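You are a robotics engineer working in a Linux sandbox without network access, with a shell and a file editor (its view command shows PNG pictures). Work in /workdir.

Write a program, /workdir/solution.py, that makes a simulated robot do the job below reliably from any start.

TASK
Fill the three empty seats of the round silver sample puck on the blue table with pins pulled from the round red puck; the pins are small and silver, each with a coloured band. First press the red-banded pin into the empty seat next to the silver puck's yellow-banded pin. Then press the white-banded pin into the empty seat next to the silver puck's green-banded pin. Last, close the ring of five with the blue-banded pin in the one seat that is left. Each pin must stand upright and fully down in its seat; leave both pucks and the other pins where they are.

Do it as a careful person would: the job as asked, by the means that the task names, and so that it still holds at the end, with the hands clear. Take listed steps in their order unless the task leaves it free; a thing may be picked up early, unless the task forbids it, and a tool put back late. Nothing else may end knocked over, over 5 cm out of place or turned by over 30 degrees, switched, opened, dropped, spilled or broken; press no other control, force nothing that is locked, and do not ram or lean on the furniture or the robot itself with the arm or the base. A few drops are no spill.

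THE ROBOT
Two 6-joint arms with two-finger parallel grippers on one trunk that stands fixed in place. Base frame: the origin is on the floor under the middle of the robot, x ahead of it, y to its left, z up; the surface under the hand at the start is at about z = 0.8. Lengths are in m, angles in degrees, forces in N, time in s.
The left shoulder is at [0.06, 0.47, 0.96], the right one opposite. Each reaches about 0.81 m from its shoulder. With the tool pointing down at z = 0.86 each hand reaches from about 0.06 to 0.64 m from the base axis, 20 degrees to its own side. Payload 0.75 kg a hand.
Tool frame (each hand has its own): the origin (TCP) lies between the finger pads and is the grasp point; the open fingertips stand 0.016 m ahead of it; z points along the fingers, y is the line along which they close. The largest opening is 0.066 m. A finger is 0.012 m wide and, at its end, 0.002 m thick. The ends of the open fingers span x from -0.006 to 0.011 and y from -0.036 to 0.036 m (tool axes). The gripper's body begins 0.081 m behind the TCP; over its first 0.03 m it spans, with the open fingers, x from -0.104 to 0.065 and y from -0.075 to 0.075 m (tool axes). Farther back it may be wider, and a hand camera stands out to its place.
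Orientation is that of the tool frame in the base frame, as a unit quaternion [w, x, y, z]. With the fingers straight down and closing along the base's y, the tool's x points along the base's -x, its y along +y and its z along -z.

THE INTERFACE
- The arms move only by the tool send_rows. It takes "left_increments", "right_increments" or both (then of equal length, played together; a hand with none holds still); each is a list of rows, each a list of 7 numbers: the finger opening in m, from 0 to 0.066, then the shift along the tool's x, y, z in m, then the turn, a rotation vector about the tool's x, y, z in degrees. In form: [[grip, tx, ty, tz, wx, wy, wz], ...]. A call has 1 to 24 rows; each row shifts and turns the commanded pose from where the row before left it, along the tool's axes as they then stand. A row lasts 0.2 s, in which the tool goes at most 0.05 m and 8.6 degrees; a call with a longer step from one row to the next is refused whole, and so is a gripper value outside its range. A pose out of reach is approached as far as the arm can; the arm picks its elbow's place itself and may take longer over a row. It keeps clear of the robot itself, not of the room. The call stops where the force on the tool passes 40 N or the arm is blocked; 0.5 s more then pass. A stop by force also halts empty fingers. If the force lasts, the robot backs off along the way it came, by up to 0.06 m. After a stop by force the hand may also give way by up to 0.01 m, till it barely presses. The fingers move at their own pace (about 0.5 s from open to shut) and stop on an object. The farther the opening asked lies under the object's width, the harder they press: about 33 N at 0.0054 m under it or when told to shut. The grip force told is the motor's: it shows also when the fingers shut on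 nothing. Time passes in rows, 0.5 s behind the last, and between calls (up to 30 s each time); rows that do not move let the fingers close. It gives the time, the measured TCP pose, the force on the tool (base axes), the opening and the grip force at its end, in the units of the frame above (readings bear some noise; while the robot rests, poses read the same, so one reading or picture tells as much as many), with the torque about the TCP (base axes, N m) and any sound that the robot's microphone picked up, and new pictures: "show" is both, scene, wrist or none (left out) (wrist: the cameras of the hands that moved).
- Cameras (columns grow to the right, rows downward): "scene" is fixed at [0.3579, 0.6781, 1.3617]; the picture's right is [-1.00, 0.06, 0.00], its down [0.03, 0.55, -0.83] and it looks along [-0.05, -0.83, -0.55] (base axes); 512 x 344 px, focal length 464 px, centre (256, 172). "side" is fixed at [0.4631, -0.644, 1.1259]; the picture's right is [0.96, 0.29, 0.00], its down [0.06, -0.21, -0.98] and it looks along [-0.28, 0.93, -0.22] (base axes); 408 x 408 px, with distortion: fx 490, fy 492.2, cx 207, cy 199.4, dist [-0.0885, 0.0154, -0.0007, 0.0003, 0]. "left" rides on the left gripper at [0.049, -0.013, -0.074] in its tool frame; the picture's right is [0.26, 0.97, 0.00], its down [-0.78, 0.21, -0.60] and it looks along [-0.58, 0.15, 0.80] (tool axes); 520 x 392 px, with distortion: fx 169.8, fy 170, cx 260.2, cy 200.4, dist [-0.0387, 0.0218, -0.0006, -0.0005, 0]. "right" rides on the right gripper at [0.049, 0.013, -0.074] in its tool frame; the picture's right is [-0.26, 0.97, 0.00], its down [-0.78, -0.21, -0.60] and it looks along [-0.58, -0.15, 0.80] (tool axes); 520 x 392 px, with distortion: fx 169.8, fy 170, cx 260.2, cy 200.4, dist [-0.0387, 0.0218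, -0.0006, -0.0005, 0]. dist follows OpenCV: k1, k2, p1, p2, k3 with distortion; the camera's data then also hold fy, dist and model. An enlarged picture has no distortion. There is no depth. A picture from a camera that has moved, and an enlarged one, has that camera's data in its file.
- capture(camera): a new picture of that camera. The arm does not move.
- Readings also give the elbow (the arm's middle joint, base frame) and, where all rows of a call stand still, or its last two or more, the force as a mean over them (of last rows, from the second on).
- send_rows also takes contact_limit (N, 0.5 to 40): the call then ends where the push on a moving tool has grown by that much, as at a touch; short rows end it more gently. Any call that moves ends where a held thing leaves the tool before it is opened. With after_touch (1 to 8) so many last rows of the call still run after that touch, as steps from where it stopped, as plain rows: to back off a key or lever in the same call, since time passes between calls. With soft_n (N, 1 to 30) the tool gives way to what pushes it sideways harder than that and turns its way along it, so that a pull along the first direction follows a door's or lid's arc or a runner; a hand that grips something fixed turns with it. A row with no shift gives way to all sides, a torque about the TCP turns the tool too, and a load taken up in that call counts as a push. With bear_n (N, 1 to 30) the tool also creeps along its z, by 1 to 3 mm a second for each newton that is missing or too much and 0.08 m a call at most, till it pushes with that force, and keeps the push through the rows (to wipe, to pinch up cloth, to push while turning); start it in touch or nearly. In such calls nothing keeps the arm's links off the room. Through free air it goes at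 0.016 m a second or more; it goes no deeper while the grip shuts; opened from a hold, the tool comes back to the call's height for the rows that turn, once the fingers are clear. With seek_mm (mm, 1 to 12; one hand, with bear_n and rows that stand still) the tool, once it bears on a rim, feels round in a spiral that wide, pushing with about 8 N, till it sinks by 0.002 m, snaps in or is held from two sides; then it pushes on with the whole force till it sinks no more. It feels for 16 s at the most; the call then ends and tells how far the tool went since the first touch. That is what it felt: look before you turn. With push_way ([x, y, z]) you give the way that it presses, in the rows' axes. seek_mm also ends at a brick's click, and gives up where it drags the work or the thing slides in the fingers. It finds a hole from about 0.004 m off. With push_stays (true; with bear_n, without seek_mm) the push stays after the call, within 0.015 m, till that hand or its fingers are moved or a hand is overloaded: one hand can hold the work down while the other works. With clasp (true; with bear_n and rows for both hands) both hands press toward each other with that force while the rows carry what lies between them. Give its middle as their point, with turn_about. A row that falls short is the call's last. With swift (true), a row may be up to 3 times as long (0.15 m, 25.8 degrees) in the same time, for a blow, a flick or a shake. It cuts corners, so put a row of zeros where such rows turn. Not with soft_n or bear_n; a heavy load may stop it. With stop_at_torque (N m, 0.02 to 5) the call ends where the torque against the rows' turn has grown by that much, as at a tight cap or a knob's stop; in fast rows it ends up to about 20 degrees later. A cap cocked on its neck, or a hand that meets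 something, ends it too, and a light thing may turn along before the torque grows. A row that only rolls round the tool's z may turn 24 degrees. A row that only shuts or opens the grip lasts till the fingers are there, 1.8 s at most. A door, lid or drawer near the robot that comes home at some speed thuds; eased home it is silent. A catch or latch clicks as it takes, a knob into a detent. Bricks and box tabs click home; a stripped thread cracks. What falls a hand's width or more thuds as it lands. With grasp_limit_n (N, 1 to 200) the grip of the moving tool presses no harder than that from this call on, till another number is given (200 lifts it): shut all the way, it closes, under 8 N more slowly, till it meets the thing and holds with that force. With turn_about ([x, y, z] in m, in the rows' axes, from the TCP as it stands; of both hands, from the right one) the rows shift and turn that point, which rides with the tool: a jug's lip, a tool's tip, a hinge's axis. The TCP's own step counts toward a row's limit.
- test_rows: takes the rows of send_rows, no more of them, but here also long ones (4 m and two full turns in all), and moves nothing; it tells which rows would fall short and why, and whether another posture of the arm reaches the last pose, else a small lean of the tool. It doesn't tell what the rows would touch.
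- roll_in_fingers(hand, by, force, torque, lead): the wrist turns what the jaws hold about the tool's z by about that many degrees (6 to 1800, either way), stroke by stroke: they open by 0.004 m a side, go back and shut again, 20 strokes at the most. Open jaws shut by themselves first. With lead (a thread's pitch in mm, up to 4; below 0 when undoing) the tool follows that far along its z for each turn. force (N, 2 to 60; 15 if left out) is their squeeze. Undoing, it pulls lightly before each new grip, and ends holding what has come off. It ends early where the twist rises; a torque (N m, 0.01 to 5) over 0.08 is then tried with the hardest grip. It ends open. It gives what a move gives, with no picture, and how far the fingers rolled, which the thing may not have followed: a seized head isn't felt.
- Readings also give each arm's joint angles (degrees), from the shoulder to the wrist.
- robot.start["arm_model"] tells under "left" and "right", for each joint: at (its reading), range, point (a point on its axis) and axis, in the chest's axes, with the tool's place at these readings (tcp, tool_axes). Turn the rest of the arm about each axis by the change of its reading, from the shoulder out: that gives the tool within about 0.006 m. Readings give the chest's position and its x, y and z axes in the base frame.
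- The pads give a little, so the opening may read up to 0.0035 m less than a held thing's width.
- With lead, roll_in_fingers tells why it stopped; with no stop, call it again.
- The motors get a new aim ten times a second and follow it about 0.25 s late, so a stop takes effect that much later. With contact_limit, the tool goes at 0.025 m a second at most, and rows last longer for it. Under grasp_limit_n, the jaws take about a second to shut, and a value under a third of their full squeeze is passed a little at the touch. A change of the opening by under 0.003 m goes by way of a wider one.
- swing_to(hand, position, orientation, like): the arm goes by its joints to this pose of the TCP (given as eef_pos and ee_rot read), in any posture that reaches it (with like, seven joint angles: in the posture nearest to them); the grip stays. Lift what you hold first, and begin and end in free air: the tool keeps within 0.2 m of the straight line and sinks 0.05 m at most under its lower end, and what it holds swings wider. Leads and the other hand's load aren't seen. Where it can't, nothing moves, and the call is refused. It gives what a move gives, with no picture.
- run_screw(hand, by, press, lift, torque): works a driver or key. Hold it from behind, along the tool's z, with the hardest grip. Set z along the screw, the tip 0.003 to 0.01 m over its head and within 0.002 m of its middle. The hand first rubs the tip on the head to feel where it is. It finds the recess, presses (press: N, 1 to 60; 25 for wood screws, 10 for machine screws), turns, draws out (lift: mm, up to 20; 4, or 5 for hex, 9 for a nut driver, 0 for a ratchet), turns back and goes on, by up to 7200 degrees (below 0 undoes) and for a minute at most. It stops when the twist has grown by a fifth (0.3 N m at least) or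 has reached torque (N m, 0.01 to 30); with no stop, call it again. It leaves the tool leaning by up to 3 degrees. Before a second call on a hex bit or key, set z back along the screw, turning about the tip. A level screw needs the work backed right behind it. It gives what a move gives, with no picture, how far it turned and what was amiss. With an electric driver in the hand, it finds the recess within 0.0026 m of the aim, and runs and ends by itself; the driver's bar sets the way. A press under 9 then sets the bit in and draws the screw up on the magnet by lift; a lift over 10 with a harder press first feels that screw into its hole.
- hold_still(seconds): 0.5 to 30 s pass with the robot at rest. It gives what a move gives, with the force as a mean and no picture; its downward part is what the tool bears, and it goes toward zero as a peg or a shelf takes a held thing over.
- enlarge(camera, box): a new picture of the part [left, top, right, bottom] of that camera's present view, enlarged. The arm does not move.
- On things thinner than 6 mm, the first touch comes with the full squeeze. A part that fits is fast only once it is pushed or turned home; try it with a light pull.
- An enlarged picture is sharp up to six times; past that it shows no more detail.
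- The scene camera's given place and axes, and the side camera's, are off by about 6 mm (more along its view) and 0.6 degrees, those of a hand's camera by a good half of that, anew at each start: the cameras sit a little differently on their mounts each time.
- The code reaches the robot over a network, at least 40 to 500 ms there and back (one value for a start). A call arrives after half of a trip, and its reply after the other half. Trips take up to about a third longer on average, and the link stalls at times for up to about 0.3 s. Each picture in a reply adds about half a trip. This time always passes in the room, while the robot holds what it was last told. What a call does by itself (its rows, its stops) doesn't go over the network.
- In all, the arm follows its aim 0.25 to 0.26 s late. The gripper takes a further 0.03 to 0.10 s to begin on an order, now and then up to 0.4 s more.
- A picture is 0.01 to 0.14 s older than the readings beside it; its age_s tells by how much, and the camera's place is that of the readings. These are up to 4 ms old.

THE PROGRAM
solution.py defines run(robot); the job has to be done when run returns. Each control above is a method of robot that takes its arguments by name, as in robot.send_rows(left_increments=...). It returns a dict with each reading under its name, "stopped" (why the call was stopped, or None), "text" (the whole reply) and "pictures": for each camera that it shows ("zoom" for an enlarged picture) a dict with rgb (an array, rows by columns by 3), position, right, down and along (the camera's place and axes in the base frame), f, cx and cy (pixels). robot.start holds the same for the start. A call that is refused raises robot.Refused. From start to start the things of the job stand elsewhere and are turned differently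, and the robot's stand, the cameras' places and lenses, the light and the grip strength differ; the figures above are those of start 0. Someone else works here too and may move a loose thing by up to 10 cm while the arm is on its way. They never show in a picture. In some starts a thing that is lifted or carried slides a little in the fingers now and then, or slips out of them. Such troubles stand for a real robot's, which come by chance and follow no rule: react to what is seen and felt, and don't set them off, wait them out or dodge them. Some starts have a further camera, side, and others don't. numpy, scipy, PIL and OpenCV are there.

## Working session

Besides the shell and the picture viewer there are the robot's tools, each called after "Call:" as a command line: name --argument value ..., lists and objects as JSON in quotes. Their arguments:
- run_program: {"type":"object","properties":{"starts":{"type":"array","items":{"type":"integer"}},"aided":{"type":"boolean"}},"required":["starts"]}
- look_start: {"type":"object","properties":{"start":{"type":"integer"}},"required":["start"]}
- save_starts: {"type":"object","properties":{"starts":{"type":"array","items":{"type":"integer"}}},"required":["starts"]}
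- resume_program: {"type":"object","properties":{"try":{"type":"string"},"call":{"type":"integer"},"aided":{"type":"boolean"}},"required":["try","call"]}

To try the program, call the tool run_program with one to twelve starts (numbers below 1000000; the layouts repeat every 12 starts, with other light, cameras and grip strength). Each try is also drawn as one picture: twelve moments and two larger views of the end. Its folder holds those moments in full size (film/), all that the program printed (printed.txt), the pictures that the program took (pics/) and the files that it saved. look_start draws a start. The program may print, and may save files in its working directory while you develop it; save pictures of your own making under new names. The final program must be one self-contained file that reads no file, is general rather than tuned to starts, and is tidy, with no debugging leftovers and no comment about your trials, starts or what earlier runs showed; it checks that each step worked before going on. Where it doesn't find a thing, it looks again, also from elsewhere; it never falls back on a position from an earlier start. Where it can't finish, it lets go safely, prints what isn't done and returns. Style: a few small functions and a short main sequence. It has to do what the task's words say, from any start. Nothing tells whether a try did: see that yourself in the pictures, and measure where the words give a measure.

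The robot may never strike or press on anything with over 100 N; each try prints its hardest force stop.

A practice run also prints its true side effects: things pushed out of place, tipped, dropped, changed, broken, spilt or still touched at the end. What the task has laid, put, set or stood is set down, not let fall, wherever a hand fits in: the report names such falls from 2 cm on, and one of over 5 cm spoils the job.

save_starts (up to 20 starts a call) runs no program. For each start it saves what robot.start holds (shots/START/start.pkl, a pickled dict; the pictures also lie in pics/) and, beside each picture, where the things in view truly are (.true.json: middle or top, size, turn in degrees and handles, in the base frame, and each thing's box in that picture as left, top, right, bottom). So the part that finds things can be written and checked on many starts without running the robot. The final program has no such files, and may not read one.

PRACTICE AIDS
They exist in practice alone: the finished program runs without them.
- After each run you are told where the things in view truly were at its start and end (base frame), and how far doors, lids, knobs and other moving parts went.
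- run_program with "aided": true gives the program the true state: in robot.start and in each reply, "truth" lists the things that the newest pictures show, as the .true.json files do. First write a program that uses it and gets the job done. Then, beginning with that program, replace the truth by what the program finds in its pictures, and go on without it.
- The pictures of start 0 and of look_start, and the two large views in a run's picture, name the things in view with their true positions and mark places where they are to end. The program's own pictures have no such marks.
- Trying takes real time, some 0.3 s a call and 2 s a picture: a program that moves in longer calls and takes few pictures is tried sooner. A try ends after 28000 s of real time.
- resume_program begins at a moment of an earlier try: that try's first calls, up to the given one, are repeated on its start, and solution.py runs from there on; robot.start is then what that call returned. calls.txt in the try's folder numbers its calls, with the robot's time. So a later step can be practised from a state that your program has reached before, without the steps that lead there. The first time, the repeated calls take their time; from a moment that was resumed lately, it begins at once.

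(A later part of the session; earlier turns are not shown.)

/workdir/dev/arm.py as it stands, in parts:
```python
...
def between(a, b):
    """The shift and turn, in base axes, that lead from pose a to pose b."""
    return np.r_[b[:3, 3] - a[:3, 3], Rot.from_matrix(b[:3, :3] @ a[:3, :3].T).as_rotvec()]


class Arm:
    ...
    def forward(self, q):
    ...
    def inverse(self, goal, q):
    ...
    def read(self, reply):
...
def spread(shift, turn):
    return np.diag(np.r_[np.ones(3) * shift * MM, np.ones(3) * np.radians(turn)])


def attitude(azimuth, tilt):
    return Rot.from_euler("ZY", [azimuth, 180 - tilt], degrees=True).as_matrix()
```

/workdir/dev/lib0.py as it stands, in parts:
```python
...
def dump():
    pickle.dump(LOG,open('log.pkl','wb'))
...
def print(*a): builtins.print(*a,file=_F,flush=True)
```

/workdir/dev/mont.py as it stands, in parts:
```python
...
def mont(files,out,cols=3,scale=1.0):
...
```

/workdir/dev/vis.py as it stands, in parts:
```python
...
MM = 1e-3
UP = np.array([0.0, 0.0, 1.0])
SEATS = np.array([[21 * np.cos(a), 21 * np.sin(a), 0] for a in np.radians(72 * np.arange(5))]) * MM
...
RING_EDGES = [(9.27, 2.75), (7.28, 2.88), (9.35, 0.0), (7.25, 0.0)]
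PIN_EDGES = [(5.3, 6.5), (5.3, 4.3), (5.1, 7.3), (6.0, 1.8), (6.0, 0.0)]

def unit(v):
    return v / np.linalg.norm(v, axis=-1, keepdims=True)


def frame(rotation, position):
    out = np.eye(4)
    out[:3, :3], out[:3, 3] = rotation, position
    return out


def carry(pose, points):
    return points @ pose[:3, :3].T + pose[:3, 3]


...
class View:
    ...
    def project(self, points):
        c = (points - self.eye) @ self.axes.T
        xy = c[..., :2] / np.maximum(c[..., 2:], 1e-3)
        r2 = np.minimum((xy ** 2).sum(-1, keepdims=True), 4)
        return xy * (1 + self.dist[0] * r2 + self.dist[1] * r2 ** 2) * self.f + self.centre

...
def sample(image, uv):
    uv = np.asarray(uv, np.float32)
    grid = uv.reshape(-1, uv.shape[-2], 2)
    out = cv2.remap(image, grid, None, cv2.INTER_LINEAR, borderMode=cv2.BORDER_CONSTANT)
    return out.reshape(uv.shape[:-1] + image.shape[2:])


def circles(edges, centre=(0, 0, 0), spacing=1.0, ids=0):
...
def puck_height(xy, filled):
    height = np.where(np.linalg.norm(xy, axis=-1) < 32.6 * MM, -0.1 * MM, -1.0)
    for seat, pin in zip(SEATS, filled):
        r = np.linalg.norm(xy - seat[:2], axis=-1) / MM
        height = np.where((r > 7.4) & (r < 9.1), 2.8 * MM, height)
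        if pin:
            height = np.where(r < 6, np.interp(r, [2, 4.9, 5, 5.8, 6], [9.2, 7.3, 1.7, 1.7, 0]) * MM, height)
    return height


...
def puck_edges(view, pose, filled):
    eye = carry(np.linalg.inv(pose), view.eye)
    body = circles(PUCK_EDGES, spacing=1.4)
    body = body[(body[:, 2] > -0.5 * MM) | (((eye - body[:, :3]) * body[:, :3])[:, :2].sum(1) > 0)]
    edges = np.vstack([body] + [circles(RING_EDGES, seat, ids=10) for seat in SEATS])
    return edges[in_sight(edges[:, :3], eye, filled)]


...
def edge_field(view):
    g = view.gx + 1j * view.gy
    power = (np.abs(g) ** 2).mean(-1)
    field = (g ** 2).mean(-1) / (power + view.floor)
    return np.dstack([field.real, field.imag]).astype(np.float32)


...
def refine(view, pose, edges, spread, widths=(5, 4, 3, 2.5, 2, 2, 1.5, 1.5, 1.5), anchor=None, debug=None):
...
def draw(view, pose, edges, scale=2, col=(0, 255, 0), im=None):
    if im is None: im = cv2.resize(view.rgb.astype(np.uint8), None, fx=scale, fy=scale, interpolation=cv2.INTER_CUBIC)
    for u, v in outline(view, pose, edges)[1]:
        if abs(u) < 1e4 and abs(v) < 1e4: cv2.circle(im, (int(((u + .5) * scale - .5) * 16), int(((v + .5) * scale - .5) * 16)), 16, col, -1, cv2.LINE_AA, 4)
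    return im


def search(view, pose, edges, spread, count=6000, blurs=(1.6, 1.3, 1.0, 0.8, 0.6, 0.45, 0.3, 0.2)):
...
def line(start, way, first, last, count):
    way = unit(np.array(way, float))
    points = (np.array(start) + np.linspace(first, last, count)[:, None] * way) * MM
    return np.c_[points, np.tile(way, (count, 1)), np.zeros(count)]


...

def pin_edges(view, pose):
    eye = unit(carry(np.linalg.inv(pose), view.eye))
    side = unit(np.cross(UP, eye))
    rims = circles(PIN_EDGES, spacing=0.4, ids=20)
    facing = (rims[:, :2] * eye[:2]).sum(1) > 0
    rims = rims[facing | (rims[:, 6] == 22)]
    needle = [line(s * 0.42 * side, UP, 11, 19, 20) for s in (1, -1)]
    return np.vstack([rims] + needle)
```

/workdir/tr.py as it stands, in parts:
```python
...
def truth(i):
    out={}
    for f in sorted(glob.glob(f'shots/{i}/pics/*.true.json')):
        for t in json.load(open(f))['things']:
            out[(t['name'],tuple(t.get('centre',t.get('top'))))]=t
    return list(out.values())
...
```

View /tmp/m.png

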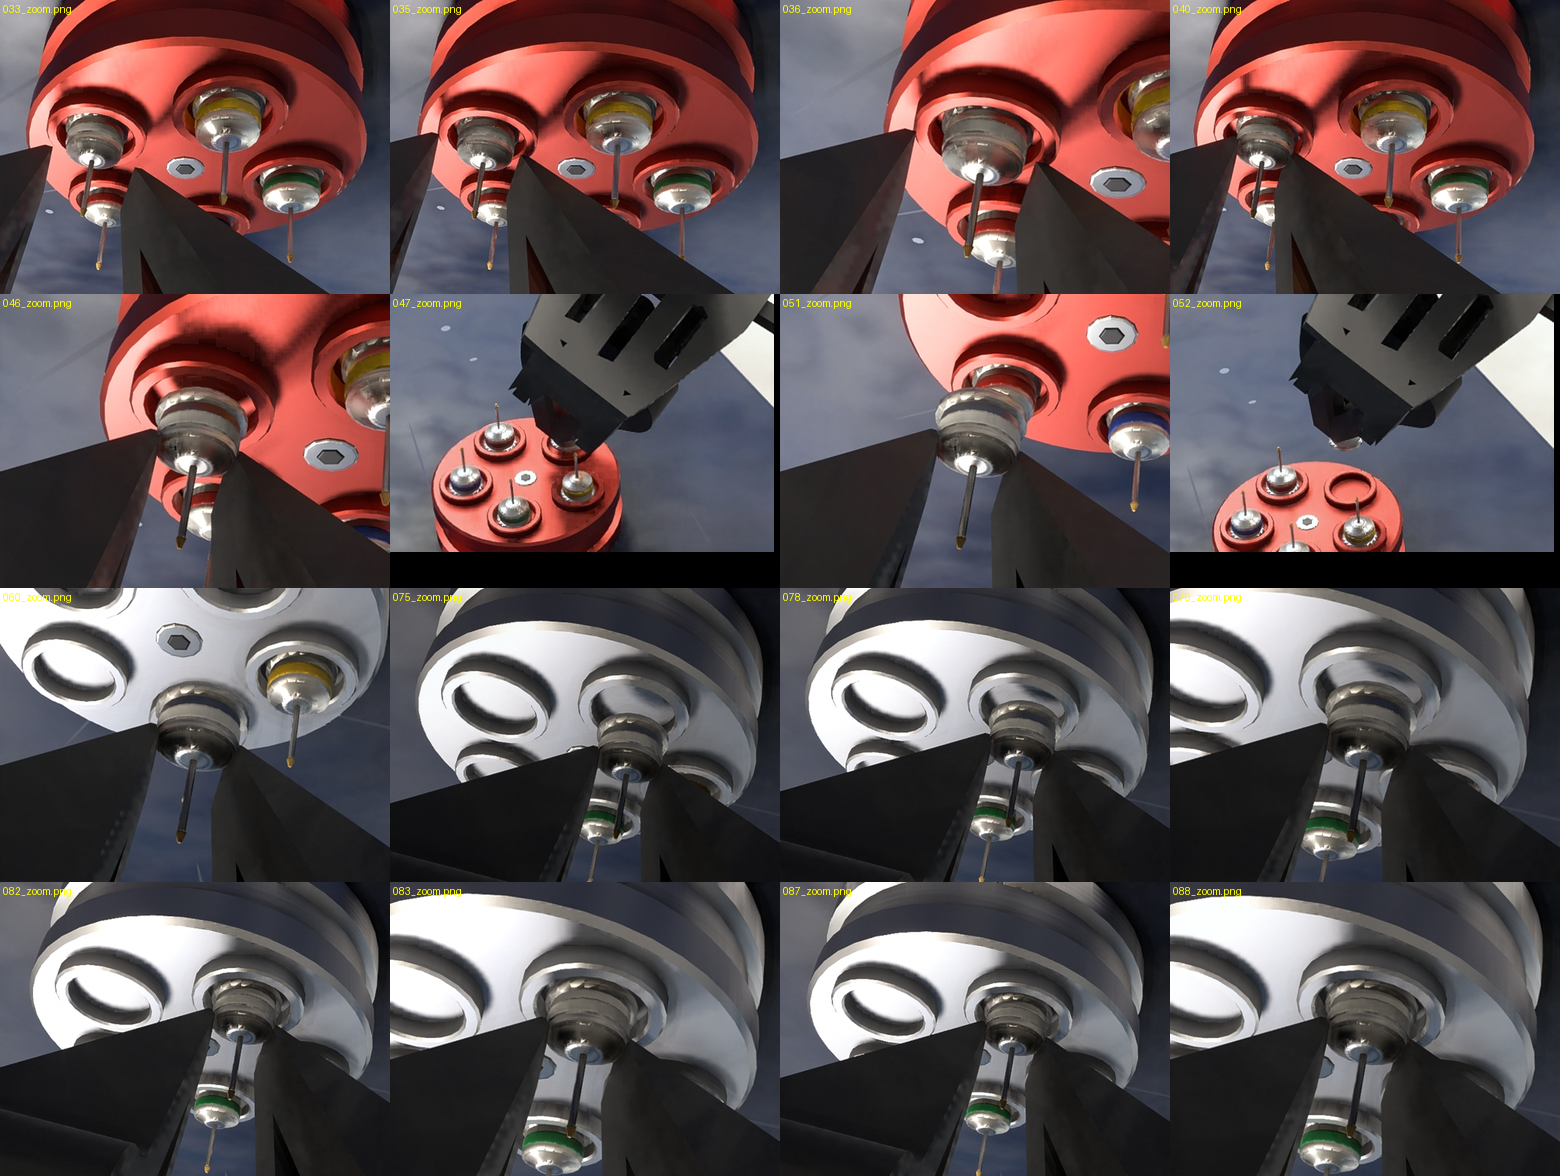

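View /tmp/m2.png

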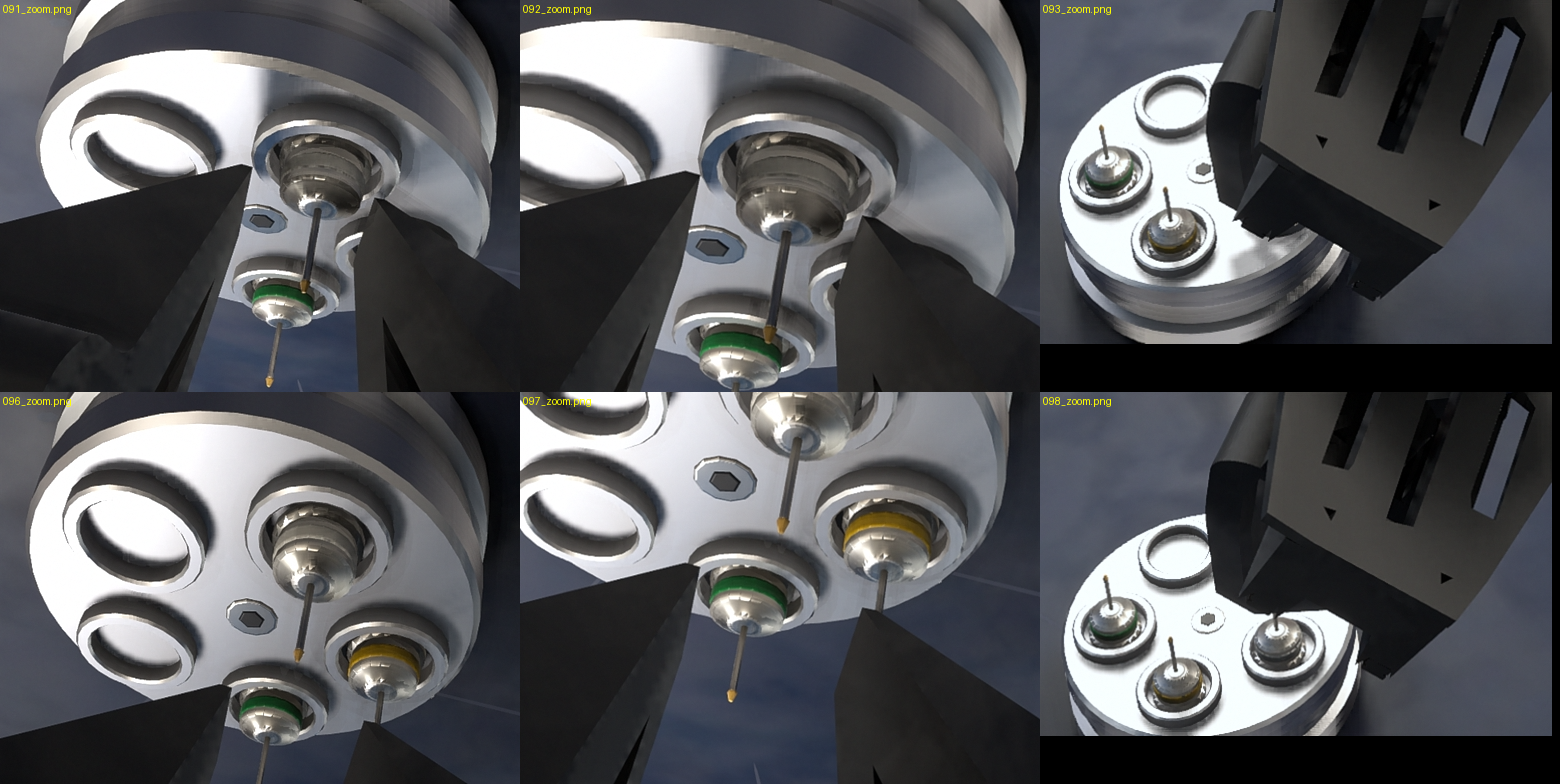

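```bash
cd /workdir; cat tr.py; cat > dev/k1.py <<'E'
import pickle,sys
exec(open('dev/vis.py').read()); exec(open('dev/arm.py').read())
np.set_printoptions(precision=2,suppress=True,linewidth=200)
L=pickle.load(open('runs/009_start1/log.pkl','rb'))
class R: start=L[0][2]
A=Arm(R,'left'); aim=A.aim; X=[];Y=[]
for i,(n,kw,r) in enumerate(L):
    if n!='send_rows' or 'left_increments' not in kw: continue
    for row in kw['left_increments']: aim=aim@frame(Rot.from_rotvec(row[4:],degrees=True).as_matrix(),row[1:4])
    A.read(r); qa=A.inverse(aim,A.q); J=A.forward(A.q)[1]
    tau=J.T@np.r_[r['left_force'],r['left_torque']]
    X.append(np.degrees(qa-A.q));Y.append(tau)
    if i>60: print(i,X[-1],tau)
X=np.array(X);Y=np.array(Y)
for j in range(6):
    c=np.polyfit(X[:,j],Y[:,j],1); print(j,c, 'Nm/rad',c[0]*57.3,'res',np.std(Y[:,j]-np.polyval(c,X[:,j])),'range',Y[:,j].min(),Y[:,j].max())
print(np.degrees(A.q)); print(L[-1][2].keys())
for n,kw,r in L[::-1]:
    if r.get('truth'):
        print([t for t in r['truth'] if 'pin' in t['name']][:3]); break
print(L[73][2]['text'][:1500])
E
python3 dev/k1.py
```

```text
import json,glob,numpy as np
def truth(i):
    out={}
    for f in sorted(glob.glob(f'shots/{i}/pics/*.true.json')):
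        for t in json.load(open(f))['things']:
            out[(t['name'],tuple(t.get('centre',t.get('top'))))]=t
    return list(out.values())
if __name__=='__main__':
  for i in range(20):
    T=truth(i)
    print('--',i)
    for pk in ('red sample puck','silver sample puck'):
        P=[t for t in T if t['name']==pk]
        if not P: print(pk,'none'); continue
        P=P[0]; c=np.array(P['centre'])
        s=''
        L=[]
        for t in T:
            p=np.array(t.get('centre',t.get('top')))
            if t is not P and np.linalg.norm(p[:2]-c[:2])<0.035:
                L.append((np.degrees(np.arctan2(p[1]-c[1],p[0]-c[0])),t['name'].split()[0],np.linalg.norm(p[:2]-c[:2]),p[2]))
        print(pk,c,P['yaw'],' '.join(f'{n}@{a:.0f}' for a,n,r,z in sorted(L)))
    print([ (t['name'],t['centre']) for t in T if 'sample' not in t['name']])
62 [ 0.09 -0.61  0.03 -0.56 -0.51  0.2 ] [ 0.61  2.38  4.09 -0.1   2.19 -0.06]
64 [ 0.13 -0.65  0.07 -0.82 -0.19  0.29] [ 0.06 -0.56 -2.    0.15 -1.28  0.07]
66 [ 0.1  -0.64  0.05 -0.45 -0.56  0.3 ] [-0.46 -0.25 -1.5  -0.   -0.9   0.03]
70 [ 0.11 -0.38  0.12 -0.35 -0.44  0.03] [-0.13  1.45  3.08 -0.04  1.73  0.05]
74 [ 0.13 -0.1   0.37 -0.53 -0.44  0.42] [ 0.26 -1.37 -1.23  0.16 -0.3   0.04]
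78 [ 0.11 -0.1   0.26 -0.86 -0.22  0.51] [-0.07 -1.04 -1.2   0.01 -0.41 -0.01]
82 [ 0.09 -1.2   0.16 -0.35 -0.69  0.09] [-0.46  2.31  1.09 -0.08  0.35  0.02]
0 [-1.59  0.18] Nm/rad -90.8451777865838 res 0.3931464945064539 range -0.5390972458541088 1.016567826058186
1 [0.48 0.88] Nm/rad 27.42432579778942 res 1.862864765357119 range -2.608854226677459 3.6811320257640667
2 [-7.01  2.24] Nm/rad -401.92410291709905 res 2.925284421198604 range -5.726383422076893 5.133284557336768
3 [-0.02 -0.  ] Nm/rad -1.2080266673358027 res 0.10046338033123213 range -0.20645897333575805 0.1843152362924335
4 [-3.28 -1.09] Nm/rad -187.69901664850286 res 1.818118588856178 range -3.7136625382476445 3.068620454424545
5 [ 0.06 -0.01] Nm/rad 3.3989450667746115 res 0.048810923902280354 range -0.09255309825562745 0.09782013789340226
[38.22 45.29 62.98  6.33 38.6  -4.17]
dict_keys(['stopped', 'text', '6.03 times; it has an f, cx and cy of its own', 'truth', 'pictures'])
[{'name': 'red sample pin', 'centre': [0.484, -0.081, 0.831], 'size': [0.012, 0.012, 0.018], 'yaw': -92.0, 'tilt': 0, 'foot_top_z': [0.822, 0.84]}, {'name': 'white sample pin', 'centre': [0.561, 0.053, 0.831], 'size': [0.012, 0.012, 0.018], 'yaw': -78.0, 'tilt': 0, 'foot_top_z': [0.822, 0.84]}, {'name': 'blue sample pin', 'centre': [0.504, -0.067, 0.831], 'size': [0.012, 0.012, 0.018], 'yaw': -92.0, 'tilt': 0, 'foot_top_z': [0.822, 0.84]}]
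6.03 times; it has an f, cx and cy of its own
```

```bash
cd /workdir; cat > dev/p1.py <<'E'
import pickle,sys
exec(open('dev/vis.py').read()); exec(open('dev/arm.py').read())
sys.path.insert(0,'dev'); from mont import mont
np.set_printoptions(precision=2,suppress=True,linewidth=200)
L=pickle.load(open('runs/009_start1/log.pkl','rb'))
class R: start=L[0][2]
A=Arm(R,'left'); th=33
tip=np.linalg.inv(A.mount)@frame(np.eye(3),np.array([0.0025,0,0.016])+np.array([0.86,-4.54,1.74])*MM)
corner=tip@frame(attitude(0,th).T,[4.9*MM,0,0])
pin=corner@frame(np.eye(3),[0.47*MM,0,-4.13*MM])
cam=lambda v:frame(v.axes.T,v.eye)
ims=[]
for i,(n,kw,r) in enumerate(L):
    if n=='enlarge' and kw['camera']=='left' and kw['box'][2]-kw['box'][0]<90 and 33<i<80:
        v=View(r['pictures']['zoom']); P=cam(v)@pin; S=spread(1.5,4)
        Q=search(v,P,pin_edges(v,P),S,count=1500,blurs=(0.6,0.45,0.3,0.2,0.15))
        Q,q=refine(v,Q,pin_edges(v,Q),S,anchor=P,widths=(3,2.5,2,2,1.5,1.5,1.5,1.5))
        d=between(np.eye(4),np.linalg.inv(P)@Q); print(i,'%.2f'%q,d[:3]*1e3,np.degrees(d[3:]))
        im=draw(v,Q,pin_edges(v,Q),3); c=(v.project(Q[:3,3]+Q[:3,2]*0.009)*3).astype(int)
        ims.append(im[max(c[1]-330,0):c[1]+400,max(c[0]-250,0):c[0]+250])
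mont(ims[1:7],'/tmp/m.png',3)
E
python3 dev/p1.py
```

```text
35 0.46 [-0.94  0.44 -1.24] [ 0.1  -1.   -0.04]
40 0.50 [-2.03  0.36 -0.71] [ 0.21 -0.05 -0.05]
44 0.54 [-1.42  0.4  -1.11] [-0.03 -0.05 -0.04]
52 0.52 [-1.58  0.36 -1.1 ] [-0.19  0.6  -0.04]
68 0.53 [-1.86  0.36 -0.8 ] [-0.05 -0.06  0.08]
72 0.60 [-2.01  0.34 -0.71] [-0.03  0.06 -0.14]
76 0.59 [-1.2   0.46 -1.18] [ 0.11 -0.3  -0.04]
```

View /tmp/m.png

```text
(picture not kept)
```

```bash
cd /workdir; cat > dev/p2.py <<'E'
import pickle,sys,glob
exec(open('dev/vis.py').read()); exec(open('dev/arm.py').read())
sys.path.insert(0,'dev'); from mont import mont
np.set_printoptions(precision=2,suppress=True,linewidth=200)
out=[]
for run in ('009_start1','008_start1','007_start1'):
    L=pickle.load(open(f'runs/{run}/log.pkl','rb')); T=L[0][2]['truth']
    P={}
    for n in('red','silver'):
        t=[t for t in T if t['name']==n+' sample puck'][0]; P[n]=frame(Rot.from_euler('z',t['yaw'],degrees=True).as_matrix(),[*t['centre'][:2],0.822])
    seen=set(); filled={'red':[1]*5,'silver':[1,1,0,0,0]}
    for i,(n,kw,r) in enumerate(L):
        if n=='enlarge' and kw['camera'] in('left','right') and kw['box'][2]-kw['box'][0]>=90:
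            v=View(r['pictures']['zoom'])
            name=min(P,key=lambda n:np.linalg.norm(v.project(P[n][:3,3])-v.size/2))
            if np.linalg.norm(v.project(P[name][:3,3])-v.size/2)>130: continue
            S=spread(8,3.5) if name not in seen else spread(2,1)
            Q=search(v,P[name],puck_edges(v,P[name],filled[name]),S,**({} if name not in seen else dict(count=1200,blurs=(0.8,0.6,0.4,0.25))))
            Q,q=refine(v,Q,puck_edges(v,Q,filled[name]),S,anchor=P[name],widths=(3,2.5,2,2,1.5,1.5,1.5,1.5))
            if q>0.4: seen.add(name); P[name]=Q; out.append((run,i,name,Q,q,r['pictures']['zoom']))
    print(run,len(out))
pickle.dump(out,open('dev/fits2.pkl','wb'))
for o in out[::3]:
    e=carry(np.linalg.inv(o[3]),np.array(o[5]['position'])); print(o[:3],'%.2f'%o[4],'dist %.0f'%(np.linalg.norm(e)*1e3),'ang %.0f'%np.degrees(np.arccos(unit(e)[2])))
E
python3 dev/p2.py
```

```text
009_start1 30
008_start1 30Traceback (most recent call last):
  File "/workdir/dev/p2.py", line 7, in <module>
    L=pickle.load(open(f'runs/{run}/log.pkl','rb')); T=L[0][2]['truth']
                                                       ~~~~~~~^^^^^^^^^
KeyError: 'truth'
```

```bash
cd /workdir; sed -i "s/('009_start1','008_start1','007_start1')/('009_start1',)/" dev/p2.py; python3 dev/p2.py; python3 -c "
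import pickle
F=pickle.load(open('dev/fits.pkl','rb')); print(type(F),len(F)); print([ (type(x), getattr(x,'shape',None)) for x in (F[0] if isinstance(F,list) else list(F.values())[0])])"; tail -20 dev/t2.py
```

```text
009_start1 30
('009_start1', 6, 'red') 0.66 dist 147 ang 44
('009_start1', 12, 'red') 0.62 dist 122 ang 50
('009_start1', 18, 'red') 0.57 dist 115 ang 55
('009_start1', 24, 'red') 0.51 dist 112 ang 57
('009_start1', 30, 'red') 0.51 dist 111 ang 58
('009_start1', 39, 'red') 0.52 dist 113 ang 56
('009_start1', 49, 'silver') 0.51 dist 135 ang 51
('009_start1', 57, 'silver') 0.51 dist 131 ang 52
('009_start1', 63, 'silver') 0.42 dist 123 ang 57
('009_start1', 75, 'silver') 0.41 dist 118 ang 60
<class 'list'> 16
[(<class 'dict'>, None), (<class 'numpy.ndarray'>, (4, 4)), (<class 'list'>, None)]
from vis import *; import vis
np.set_printoptions(precision=2,suppress=True,linewidth=200)
F=pickle.load(open(sys.argv[1],'rb')); V=[View(p) for p,_,_ in F]; Ps=[P for _,P,_ in F]
S=np.diag([8*MM]*3+[0.06]*3)
for it in range(4):
    ids=[0,1,2,3,4,10,11,12,13]; A=np.zeros((18,18)); b=np.zeros(18); n=np.zeros(9); tr=np.zeros(9)
    for i,(v,(p,_,f)) in enumerate(zip(V,F)):
        E=puck_edges(v,Ps[i],f); d={}; Ps[i],q=refine(v,Ps[i],E,S,widths=(2,1.5,1.5,1.5),debug=d); P=Ps[i]
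        pts=carry(P,E[:,:3]); rad=np.c_[E[:,4],-E[:,3],0*E[:,3]]
        dr=((v.project(pts+1e-5*rad@P[:3,:3].T)-v.project(pts))*d['normal']).sum(1)*100; dz=((v.project(pts+1e-5*P[:3,2])-v.project(pts))*d['normal']).sum(1)*100
        X=np.zeros((len(E),18))
        for j,k in enumerate(ids):
            m=E[:,6]==k; X[m,2*j]=dr[m]; X[m,2*j+1]=dz[m]; n[j]+=m.sum(); tr[j]+=d['trust'][m].sum()
        w=np.sqrt(d['trust'])[:,None]; B=d['rows']*w; X=X*w; y=d['shift']*w[:,0]*1.5
        X-=B@np.linalg.lstsq(B,X,rcond=None)[0]; A+=X.T@X; b+=X.T@y
    reg=np.full(18,300.); reg[1]=1e9
    x=np.linalg.solve(A+np.diag(reg),b).reshape(9,2)
    vis.PUCK_EDGES[:]=np.array(vis.PUCK_EDGES)+x[:5]; vis.RING_EDGES[:]=np.array(vis.RING_EDGES)+x[5:]
    print(np.array(vis.PUCK_EDGES).ravel(),np.array(vis.RING_EDGES).ravel()); 
print(tr/n)
```

```bash
cd /workdir; cat > dev/p3.py <<'E'
import pickle,sys,glob
exec(open('dev/vis.py').read())
np.set_printoptions(precision=2,suppress=True,linewidth=200)
F=[(p,P,f) for p,P,f in pickle.load(open('dev/fits.pkl','rb'))]
for run,i,name,Q,q,p in pickle.load(open('dev/fits2.pkl','rb')):
    if q>0.5: F.append((p,Q,[0,0,1,1,0] if name=='red' else [1,1,0,0,0]))
rs=np.arange(0.1,7.6,0.05); hs=np.arange(-1,23,0.05); M=np.zeros((len(hs),len(rs))); N=0
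C=np.zeros((len(hs),301,3)); NC=0
for p,P,f in F:
    v=View(p); fld=edge_field(v); eye=carry(np.linalg.inv(P),v.eye)
    for s,on in zip(SEATS,f):
        if not on: continue
        d=eye-s; a0=np.arctan2(d[1],d[0]); a=a0+np.radians(np.linspace(-85,85,35))
        R,H,A=np.meshgrid(rs,hs,a)
        pts=np.stack([R*np.cos(A),R*np.sin(A),H],-1)*MM+s; t=np.stack([-np.sin(A),np.cos(A),0*A],-1)
        uv=v.project(carry(P,pts)); al=unit(v.project(carry(P,pts+1e-5*t))-uv); nx,ny=-al[...,1],al[...,0]
        g=sample(fld,uv.reshape(-1,35,2)[:30000]) if False else np.stack([sample(fld,u) for u in uv])
        M+=(g[...,0]*(nx**2-ny**2)+g[...,1]*2*nx*ny).mean(-1); N+=1
M/=N; print(N)
from scipy import ndimage as nd
pk=(M==nd.maximum_filter(M,9))&(M>0.08)
for j,i in zip(*np.nonzero(pk)): print('r %.2f h %.2f %.2f'%(rs[i],hs[j],M[j,i]))
im=np.clip(M/M.max(),0,1)[::-1]; cv2.imwrite('/tmp/m.png',cv2.resize((im*255).astype(np.uint8),None,fx=2,fy=2))
E
time python3 dev/p3.py
```

```text
94
r 7.55 h -1.00 0.21
r 5.85 h -0.50 0.33
r 7.55 h 1.10 0.35
r 5.95 h 1.55 0.58
r 1.30 h 1.80 0.15
r 5.10 h 1.85 0.64
r 0.25 h 2.35 0.10
r 0.60 h 3.00 0.09
r 7.55 h 3.05 0.77
r 5.25 h 3.20 0.65
r 1.50 h 4.15 0.14
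r 4.95 h 4.85 0.60
r 5.45 h 5.30 0.62
r 5.20 h 6.30 0.58
r 1.60 h 7.80 0.42
r 2.45 h 7.85 0.32
r 0.40 h 7.95 0.69
r 0.55 h 18.15 0.33
real	2m0.651s
user	1m36.737s
sys	0m24.086s
```

View /tmp/m.png

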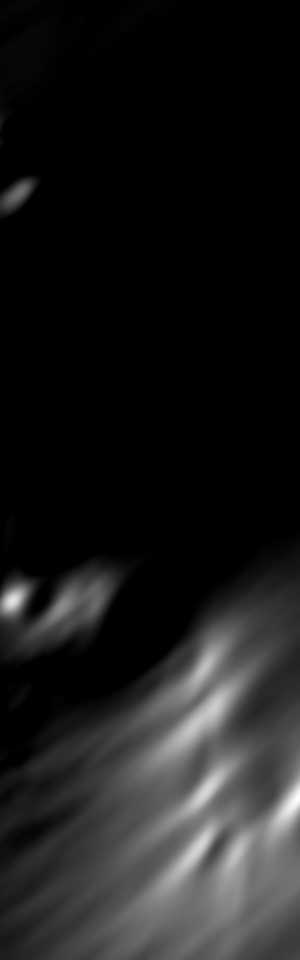

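```bash
cd /workdir; python3 - <<'E'
import re
s=open('dev/vis.py').read()
s=s.replace("PIN_EDGES = [(5.3, 6.5), (5.3, 4.3), (5.1, 7.3), (6.0, 1.8), (6.0, 0.0)]","PIN_EDGES = [(5.9, 0.35), (5.1, 1.85), (5.3, 3.2), (5.3, 5.2), (5.1, 6.15), (2.2, 8.0)]")
s=s.replace("np.interp(r, [2, 4.9, 5, 5.8, 6], [9.2, 7.3, 1.7, 1.7, 0])","np.interp(r, [2, 4.9, 5, 5.8, 6], [7.9, 6.0, 1.5, 1.5, 0])")
i=s.index("def pin_edges")
s=s[:i]+'''def pin_edges(view, pose):
    eye = unit(carry(np.linalg.inv(pose), view.eye))
    side = unit(np.cross(UP, eye))
    rims = circles(PIN_EDGES, spacing=0.4, ids=20)
    rims = rims[((rims[:, :2] * eye[:2]).sum(1) > 0) | (rims[:, 2] > 6 * MM)]
    needle = [line(s * 0.4 * side, UP, 9, 18, 20) for s in (1, -1)]
    ends = [line(z * UP + r * unit(eye * [1, 1, 0]), side, -0.25, 0.25, 8) for z, r in ((8, 0.4), (18.1, 0.55), (19.6, -0.2))]
    return np.vstack([rims] + needle + ends)
'''
open('dev/vis.py','w').write(s)
E
python3 dev/p1.py
```

```text
35 0.50 [-1.9   0.42  0.41] [ 0.78 -1.08  0.04]
40 0.59 [-1.58  0.41  0.19] [ 0.47 -1.    0.06]
44 0.57 [-1.15  0.43 -0.14] [ 0.   -0.75  0.06]
52 0.61 [-1.19  0.43 -0.16] [-0.01 -0.39  0.  ]
68 0.61 [-1.41  0.41  0.08] [ 0.04 -1.06  0.07]
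72 0.61 [-1.45  0.43  0.08] [ 0.08 -0.3  -0.03]
76 0.58 [-1.38  0.41  0.03] [-0.01 -0.4   0.06]
```

View /tmp/m.png

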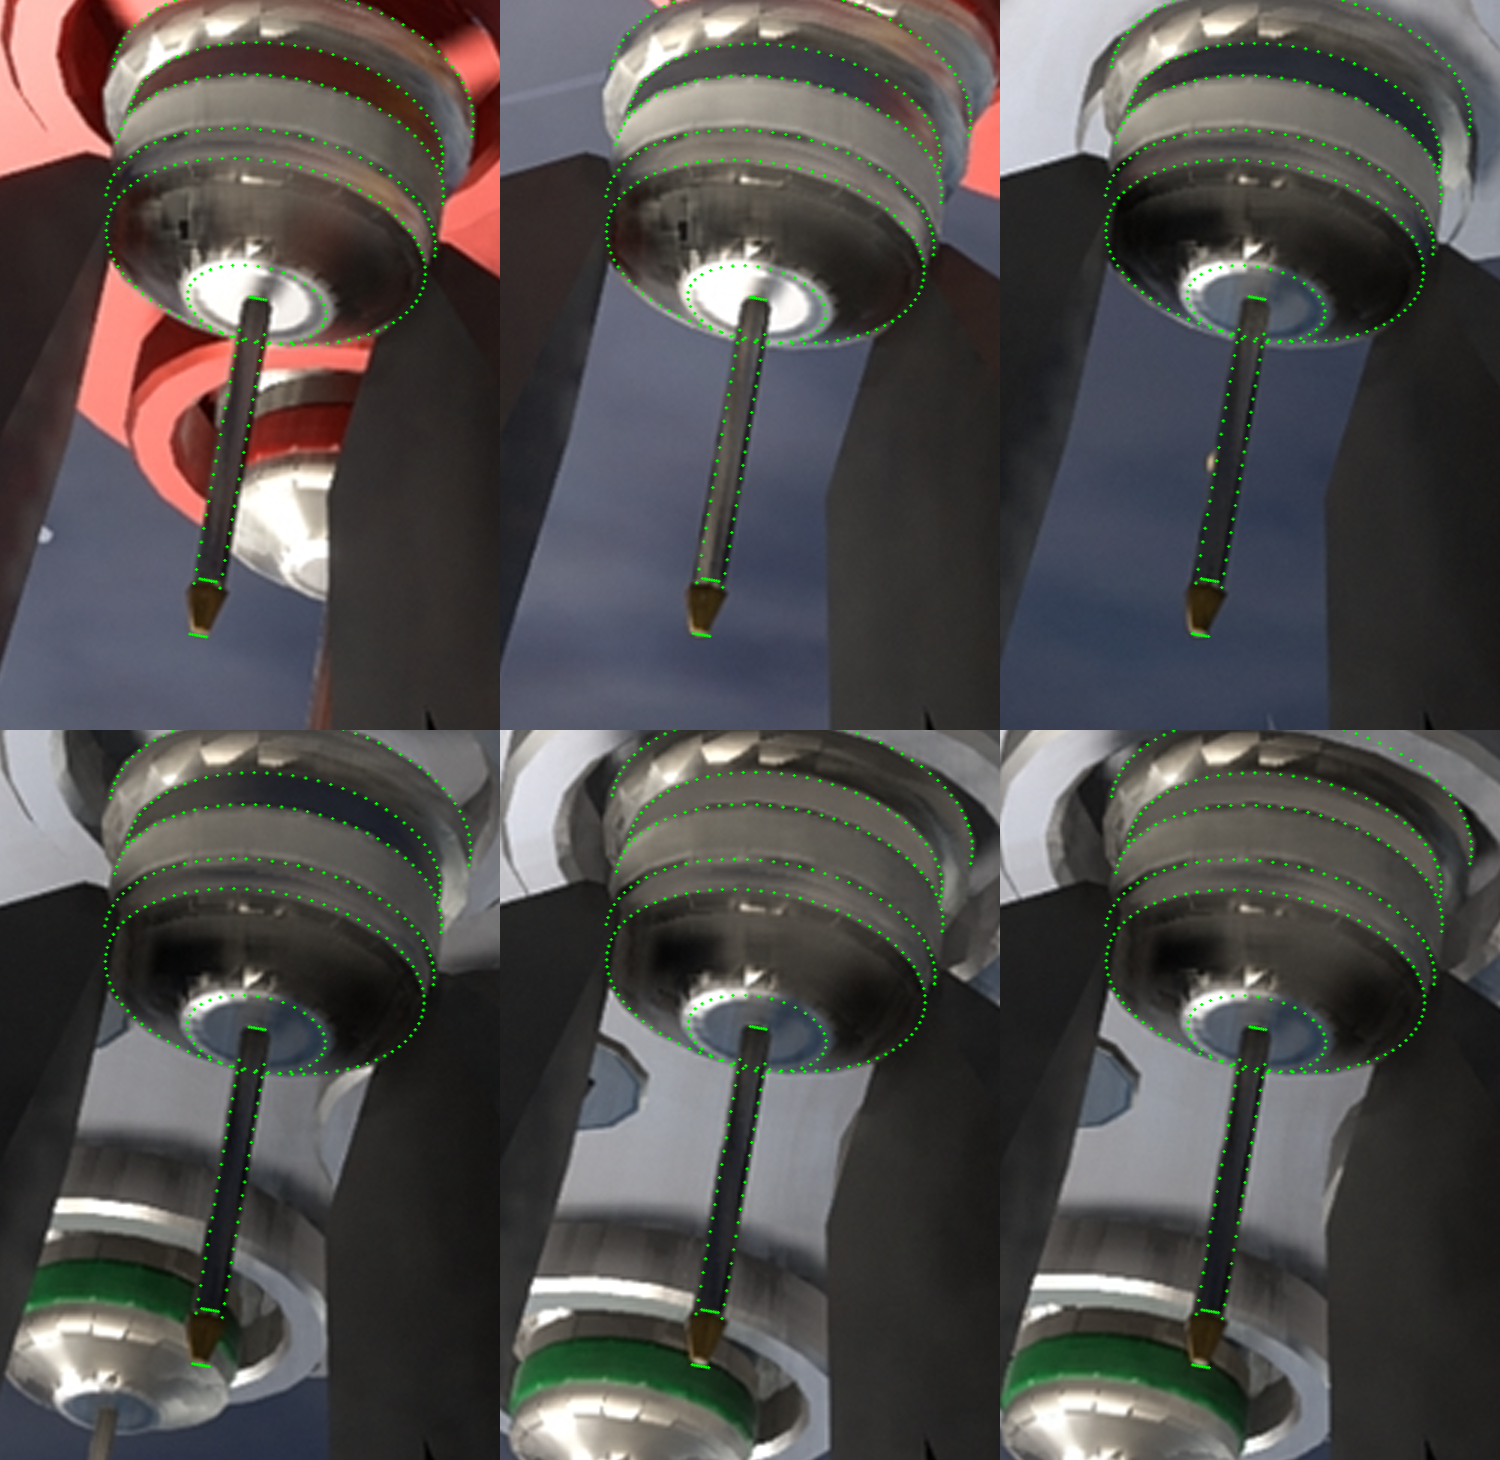

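```bash
cd /workdir; cat > dev/pl.py <<'E'
import pickle,sys,time
sys.path.insert(0,'.'); from tr import truth
exec(open('dev/vis.py').read()); exec(open('dev/arm.py').read())
np.set_printoptions(precision=1,suppress=True,linewidth=200)
def clearance(tool,pins,open_=8):
    pts=np.array([p+np.array([0,0,z*MM]) for p in pins for z in (12,15,18)])
    x,y,z=(carry(np.linalg.inv(tool),pts)/MM).T; x,y=abs(x),abs(y)
    return np.max([z,5-y,(y-open_-2.1+0.47*z)/1.1,(x-4.9+0.35*z+0.28*np.maximum(y-open_,0))/1.1],0).min()-0.5
def table(A,seat,pins,TH,PS):
    d=seat-A.pivots[1]; az=np.degrees(np.arctan2(d[1],d[0])); out=np.zeros((len(TH),len(PS),4))
    q0=np.radians([az,40,70,0,60,0])
    for i,th in enumerate(TH):
        for j,ps in enumerate(PS):
            tipf=frame(attitude(az+ps,th),seat+[0,0,0.004])@frame(np.eye(3),[-4.9*MM,0,0])
            goal=tipf@frame(np.eye(3),[-0.0025,0,-0.016]); q=A.inverse(goal,q0)
            ok=np.linalg.norm(between(A.forward(q)[0],goal))<1e-4
            out[i,j]=clearance(tipf,pins),np.degrees(q[2])*ok,np.degrees(q[4]),np.degrees(q[3])
    return out
TH=np.arange(15,48,3); PS=np.arange(-60,61,10); res={}
for s in range(12):
    class R: start=pickle.load(open(f'shots/{s}/start.pkl','rb'))
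    if s==0: print(R.start['arm_model']['left']['range'])
    T=truth(s); P={}
    for n in('red','silver'):
        t=[t for t in T if t['name']==n+' sample puck'][0]; P[n]=carry(frame(Rot.from_euler('z',t['yaw'],degrees=True).as_matrix(),[*t['centre'][:2],0.822]),SEATS)
    for h in('left','right'):
        A=Arm(R,h)
        if max(np.linalg.norm((P[n].mean(0)-A.pivots[1])[:2]) for n in P)>0.77: continue
        fr=[0,1,2,3,4]; fs=[0,1]
        for col,kr,ks in(('red',0,2),('white',4,4),('blue',1,3)):
            fr.remove(kr)
            res[s,h,col]=table(A,P['red'][kr],P['red'][fr],TH,PS),table(A,P['silver'][ks],P['silver'][fs],TH,PS); fs.append(ks)
pickle.dump((TH,PS,res),open('dev/plan.pkl','wb'))
E
cat > dev/pl2.py <<'E'
import pickle,numpy as np
TH,PS,res=pickle.load(open('dev/plan.pkl','rb'))
def cost(t): 
    c,el,w,r=np.moveaxis(t,-1,0)
    return (np.maximum(3-c,0)/1.0)**2+(np.maximum(55-el,0)/6)**2+(np.maximum(30-w,0)/8)**2+(PS/30)**2+((TH[:,None]-24)/20)**2
for k,(a,b) in res.items():
    A,B=cost(a),cost(b); i=np.argmin(A.min(1)+B.min(1)); j,l=A[i].argmin(),B[i].argmin()
    if A[i,j]+B[i,l]<40: print(*k,'th',TH[i],'cost %.1f'%(A[i,j]+B[i,l]),'| ps',PS[j],'clr %.1f el %.0f w %.0f r %.0f'%tuple(a[i,j]),'| ps',PS[l],'clr %.1f el %.0f w %.0f r %.0f'%tuple(b[i,l]))
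E
time python3 dev/pl.py; python3 dev/pl2.py
```

```text
[[-175.0, 175.0], [-104.0, 70.0], [0.0, 0.0], [2.0, 178.0], [-175.0, 175.0], [-105.0, 126.0], [-175.0, 175.0]]Traceback (most recent call last):
  File "/workdir/dev/pl.py", line 25, in <module>
    t=[t for t in T if t['name']==n+' sample puck'][0]; P[n]=carry(frame(Rot.from_euler('z',t['yaw'],degrees=True).as_matrix(),[*t['centre'][:2],0.822]),SEATS)
      ~~~~~~~~~~~~~~~~~~~~~~~~~~~~~~~~~~~~~~~~~~~~~^^^
IndexError: list index out of range

real	3m59.852s
user	3m57.976s
sys	0m0.449s
Traceback (most recent call last):
  File "/workdir/dev/pl2.py", line 2, in <module>
    TH,PS,res=pickle.load(open('dev/plan.pkl','rb'))
                          ~~~~^^^^^^^^^^^^^^^^^^^^^
FileNotFoundError: [Errno 2] No such file or directory: 'dev/plan.pkl'
```

```bash
cd /workdir; python3 - <<'E'
import pickle,numpy as np,sys
np.set_printoptions(precision=4,suppress=True,linewidth=200)
from tr import truth
st=pickle.load(open('shots/0/start.pkl','rb')); m=st['arm_model']['left']
for k in m: print(k,np.array(m[k]))
for s in range(20):
    T=truth(s); print(s,[(t['name'].split()[0],t['centre'][:2],t['yaw']) for t in T if 'puck' in t['name']], list(pickle.load(open(f'shots/{s}/start.pkl','rb'))['pictures']))
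import scipy,cv2; print(scipy.__version__,cv2.__version__,np.__version__)
E
nproc
```

```text
at [ 49.7    5.56   0.    69.93   0.13 105.15  49.58]
range [[-175.  175.]
 [-104.   70.]
 [   0.    0.]
 [   2.  178.]
 [-175.  175.]
 [-105.  126.]
 [-175.  175.]]
point [[ 0.06    0.47   -0.048 ]
 [ 0.06    0.47    0.    ]
 [ 0.06    0.47    0.    ]
 [ 0.1171  0.4026  0.2928]
 [ 0.2424  0.255   0.3429]
 [ 0.305   0.1812  0.368 ]
 [ 0.3041  0.1819  0.2633]]
axis [[ 0.      0.     -1.    ]
 [ 0.7626  0.6468  0.    ]
 [ 0.      0.      0.    ]
 [ 0.7626  0.6468  0.    ]
 [-0.6262  0.7383 -0.2505]
 [ 0.763   0.6464 -0.0022]
 [ 0.0089 -0.0071  0.9999]]
slides [False False False False False False False]
tcp [0.3033 0.1826 0.1683]
tool_axes [[-1.      0.0018  0.0081]
 [ 0.0019  1.      0.0071]
 [-0.0081  0.0071 -0.9999]]
2Traceback (most recent call last):
  File "<stdin>", line 7, in <module>
KeyError: 'centre'
```

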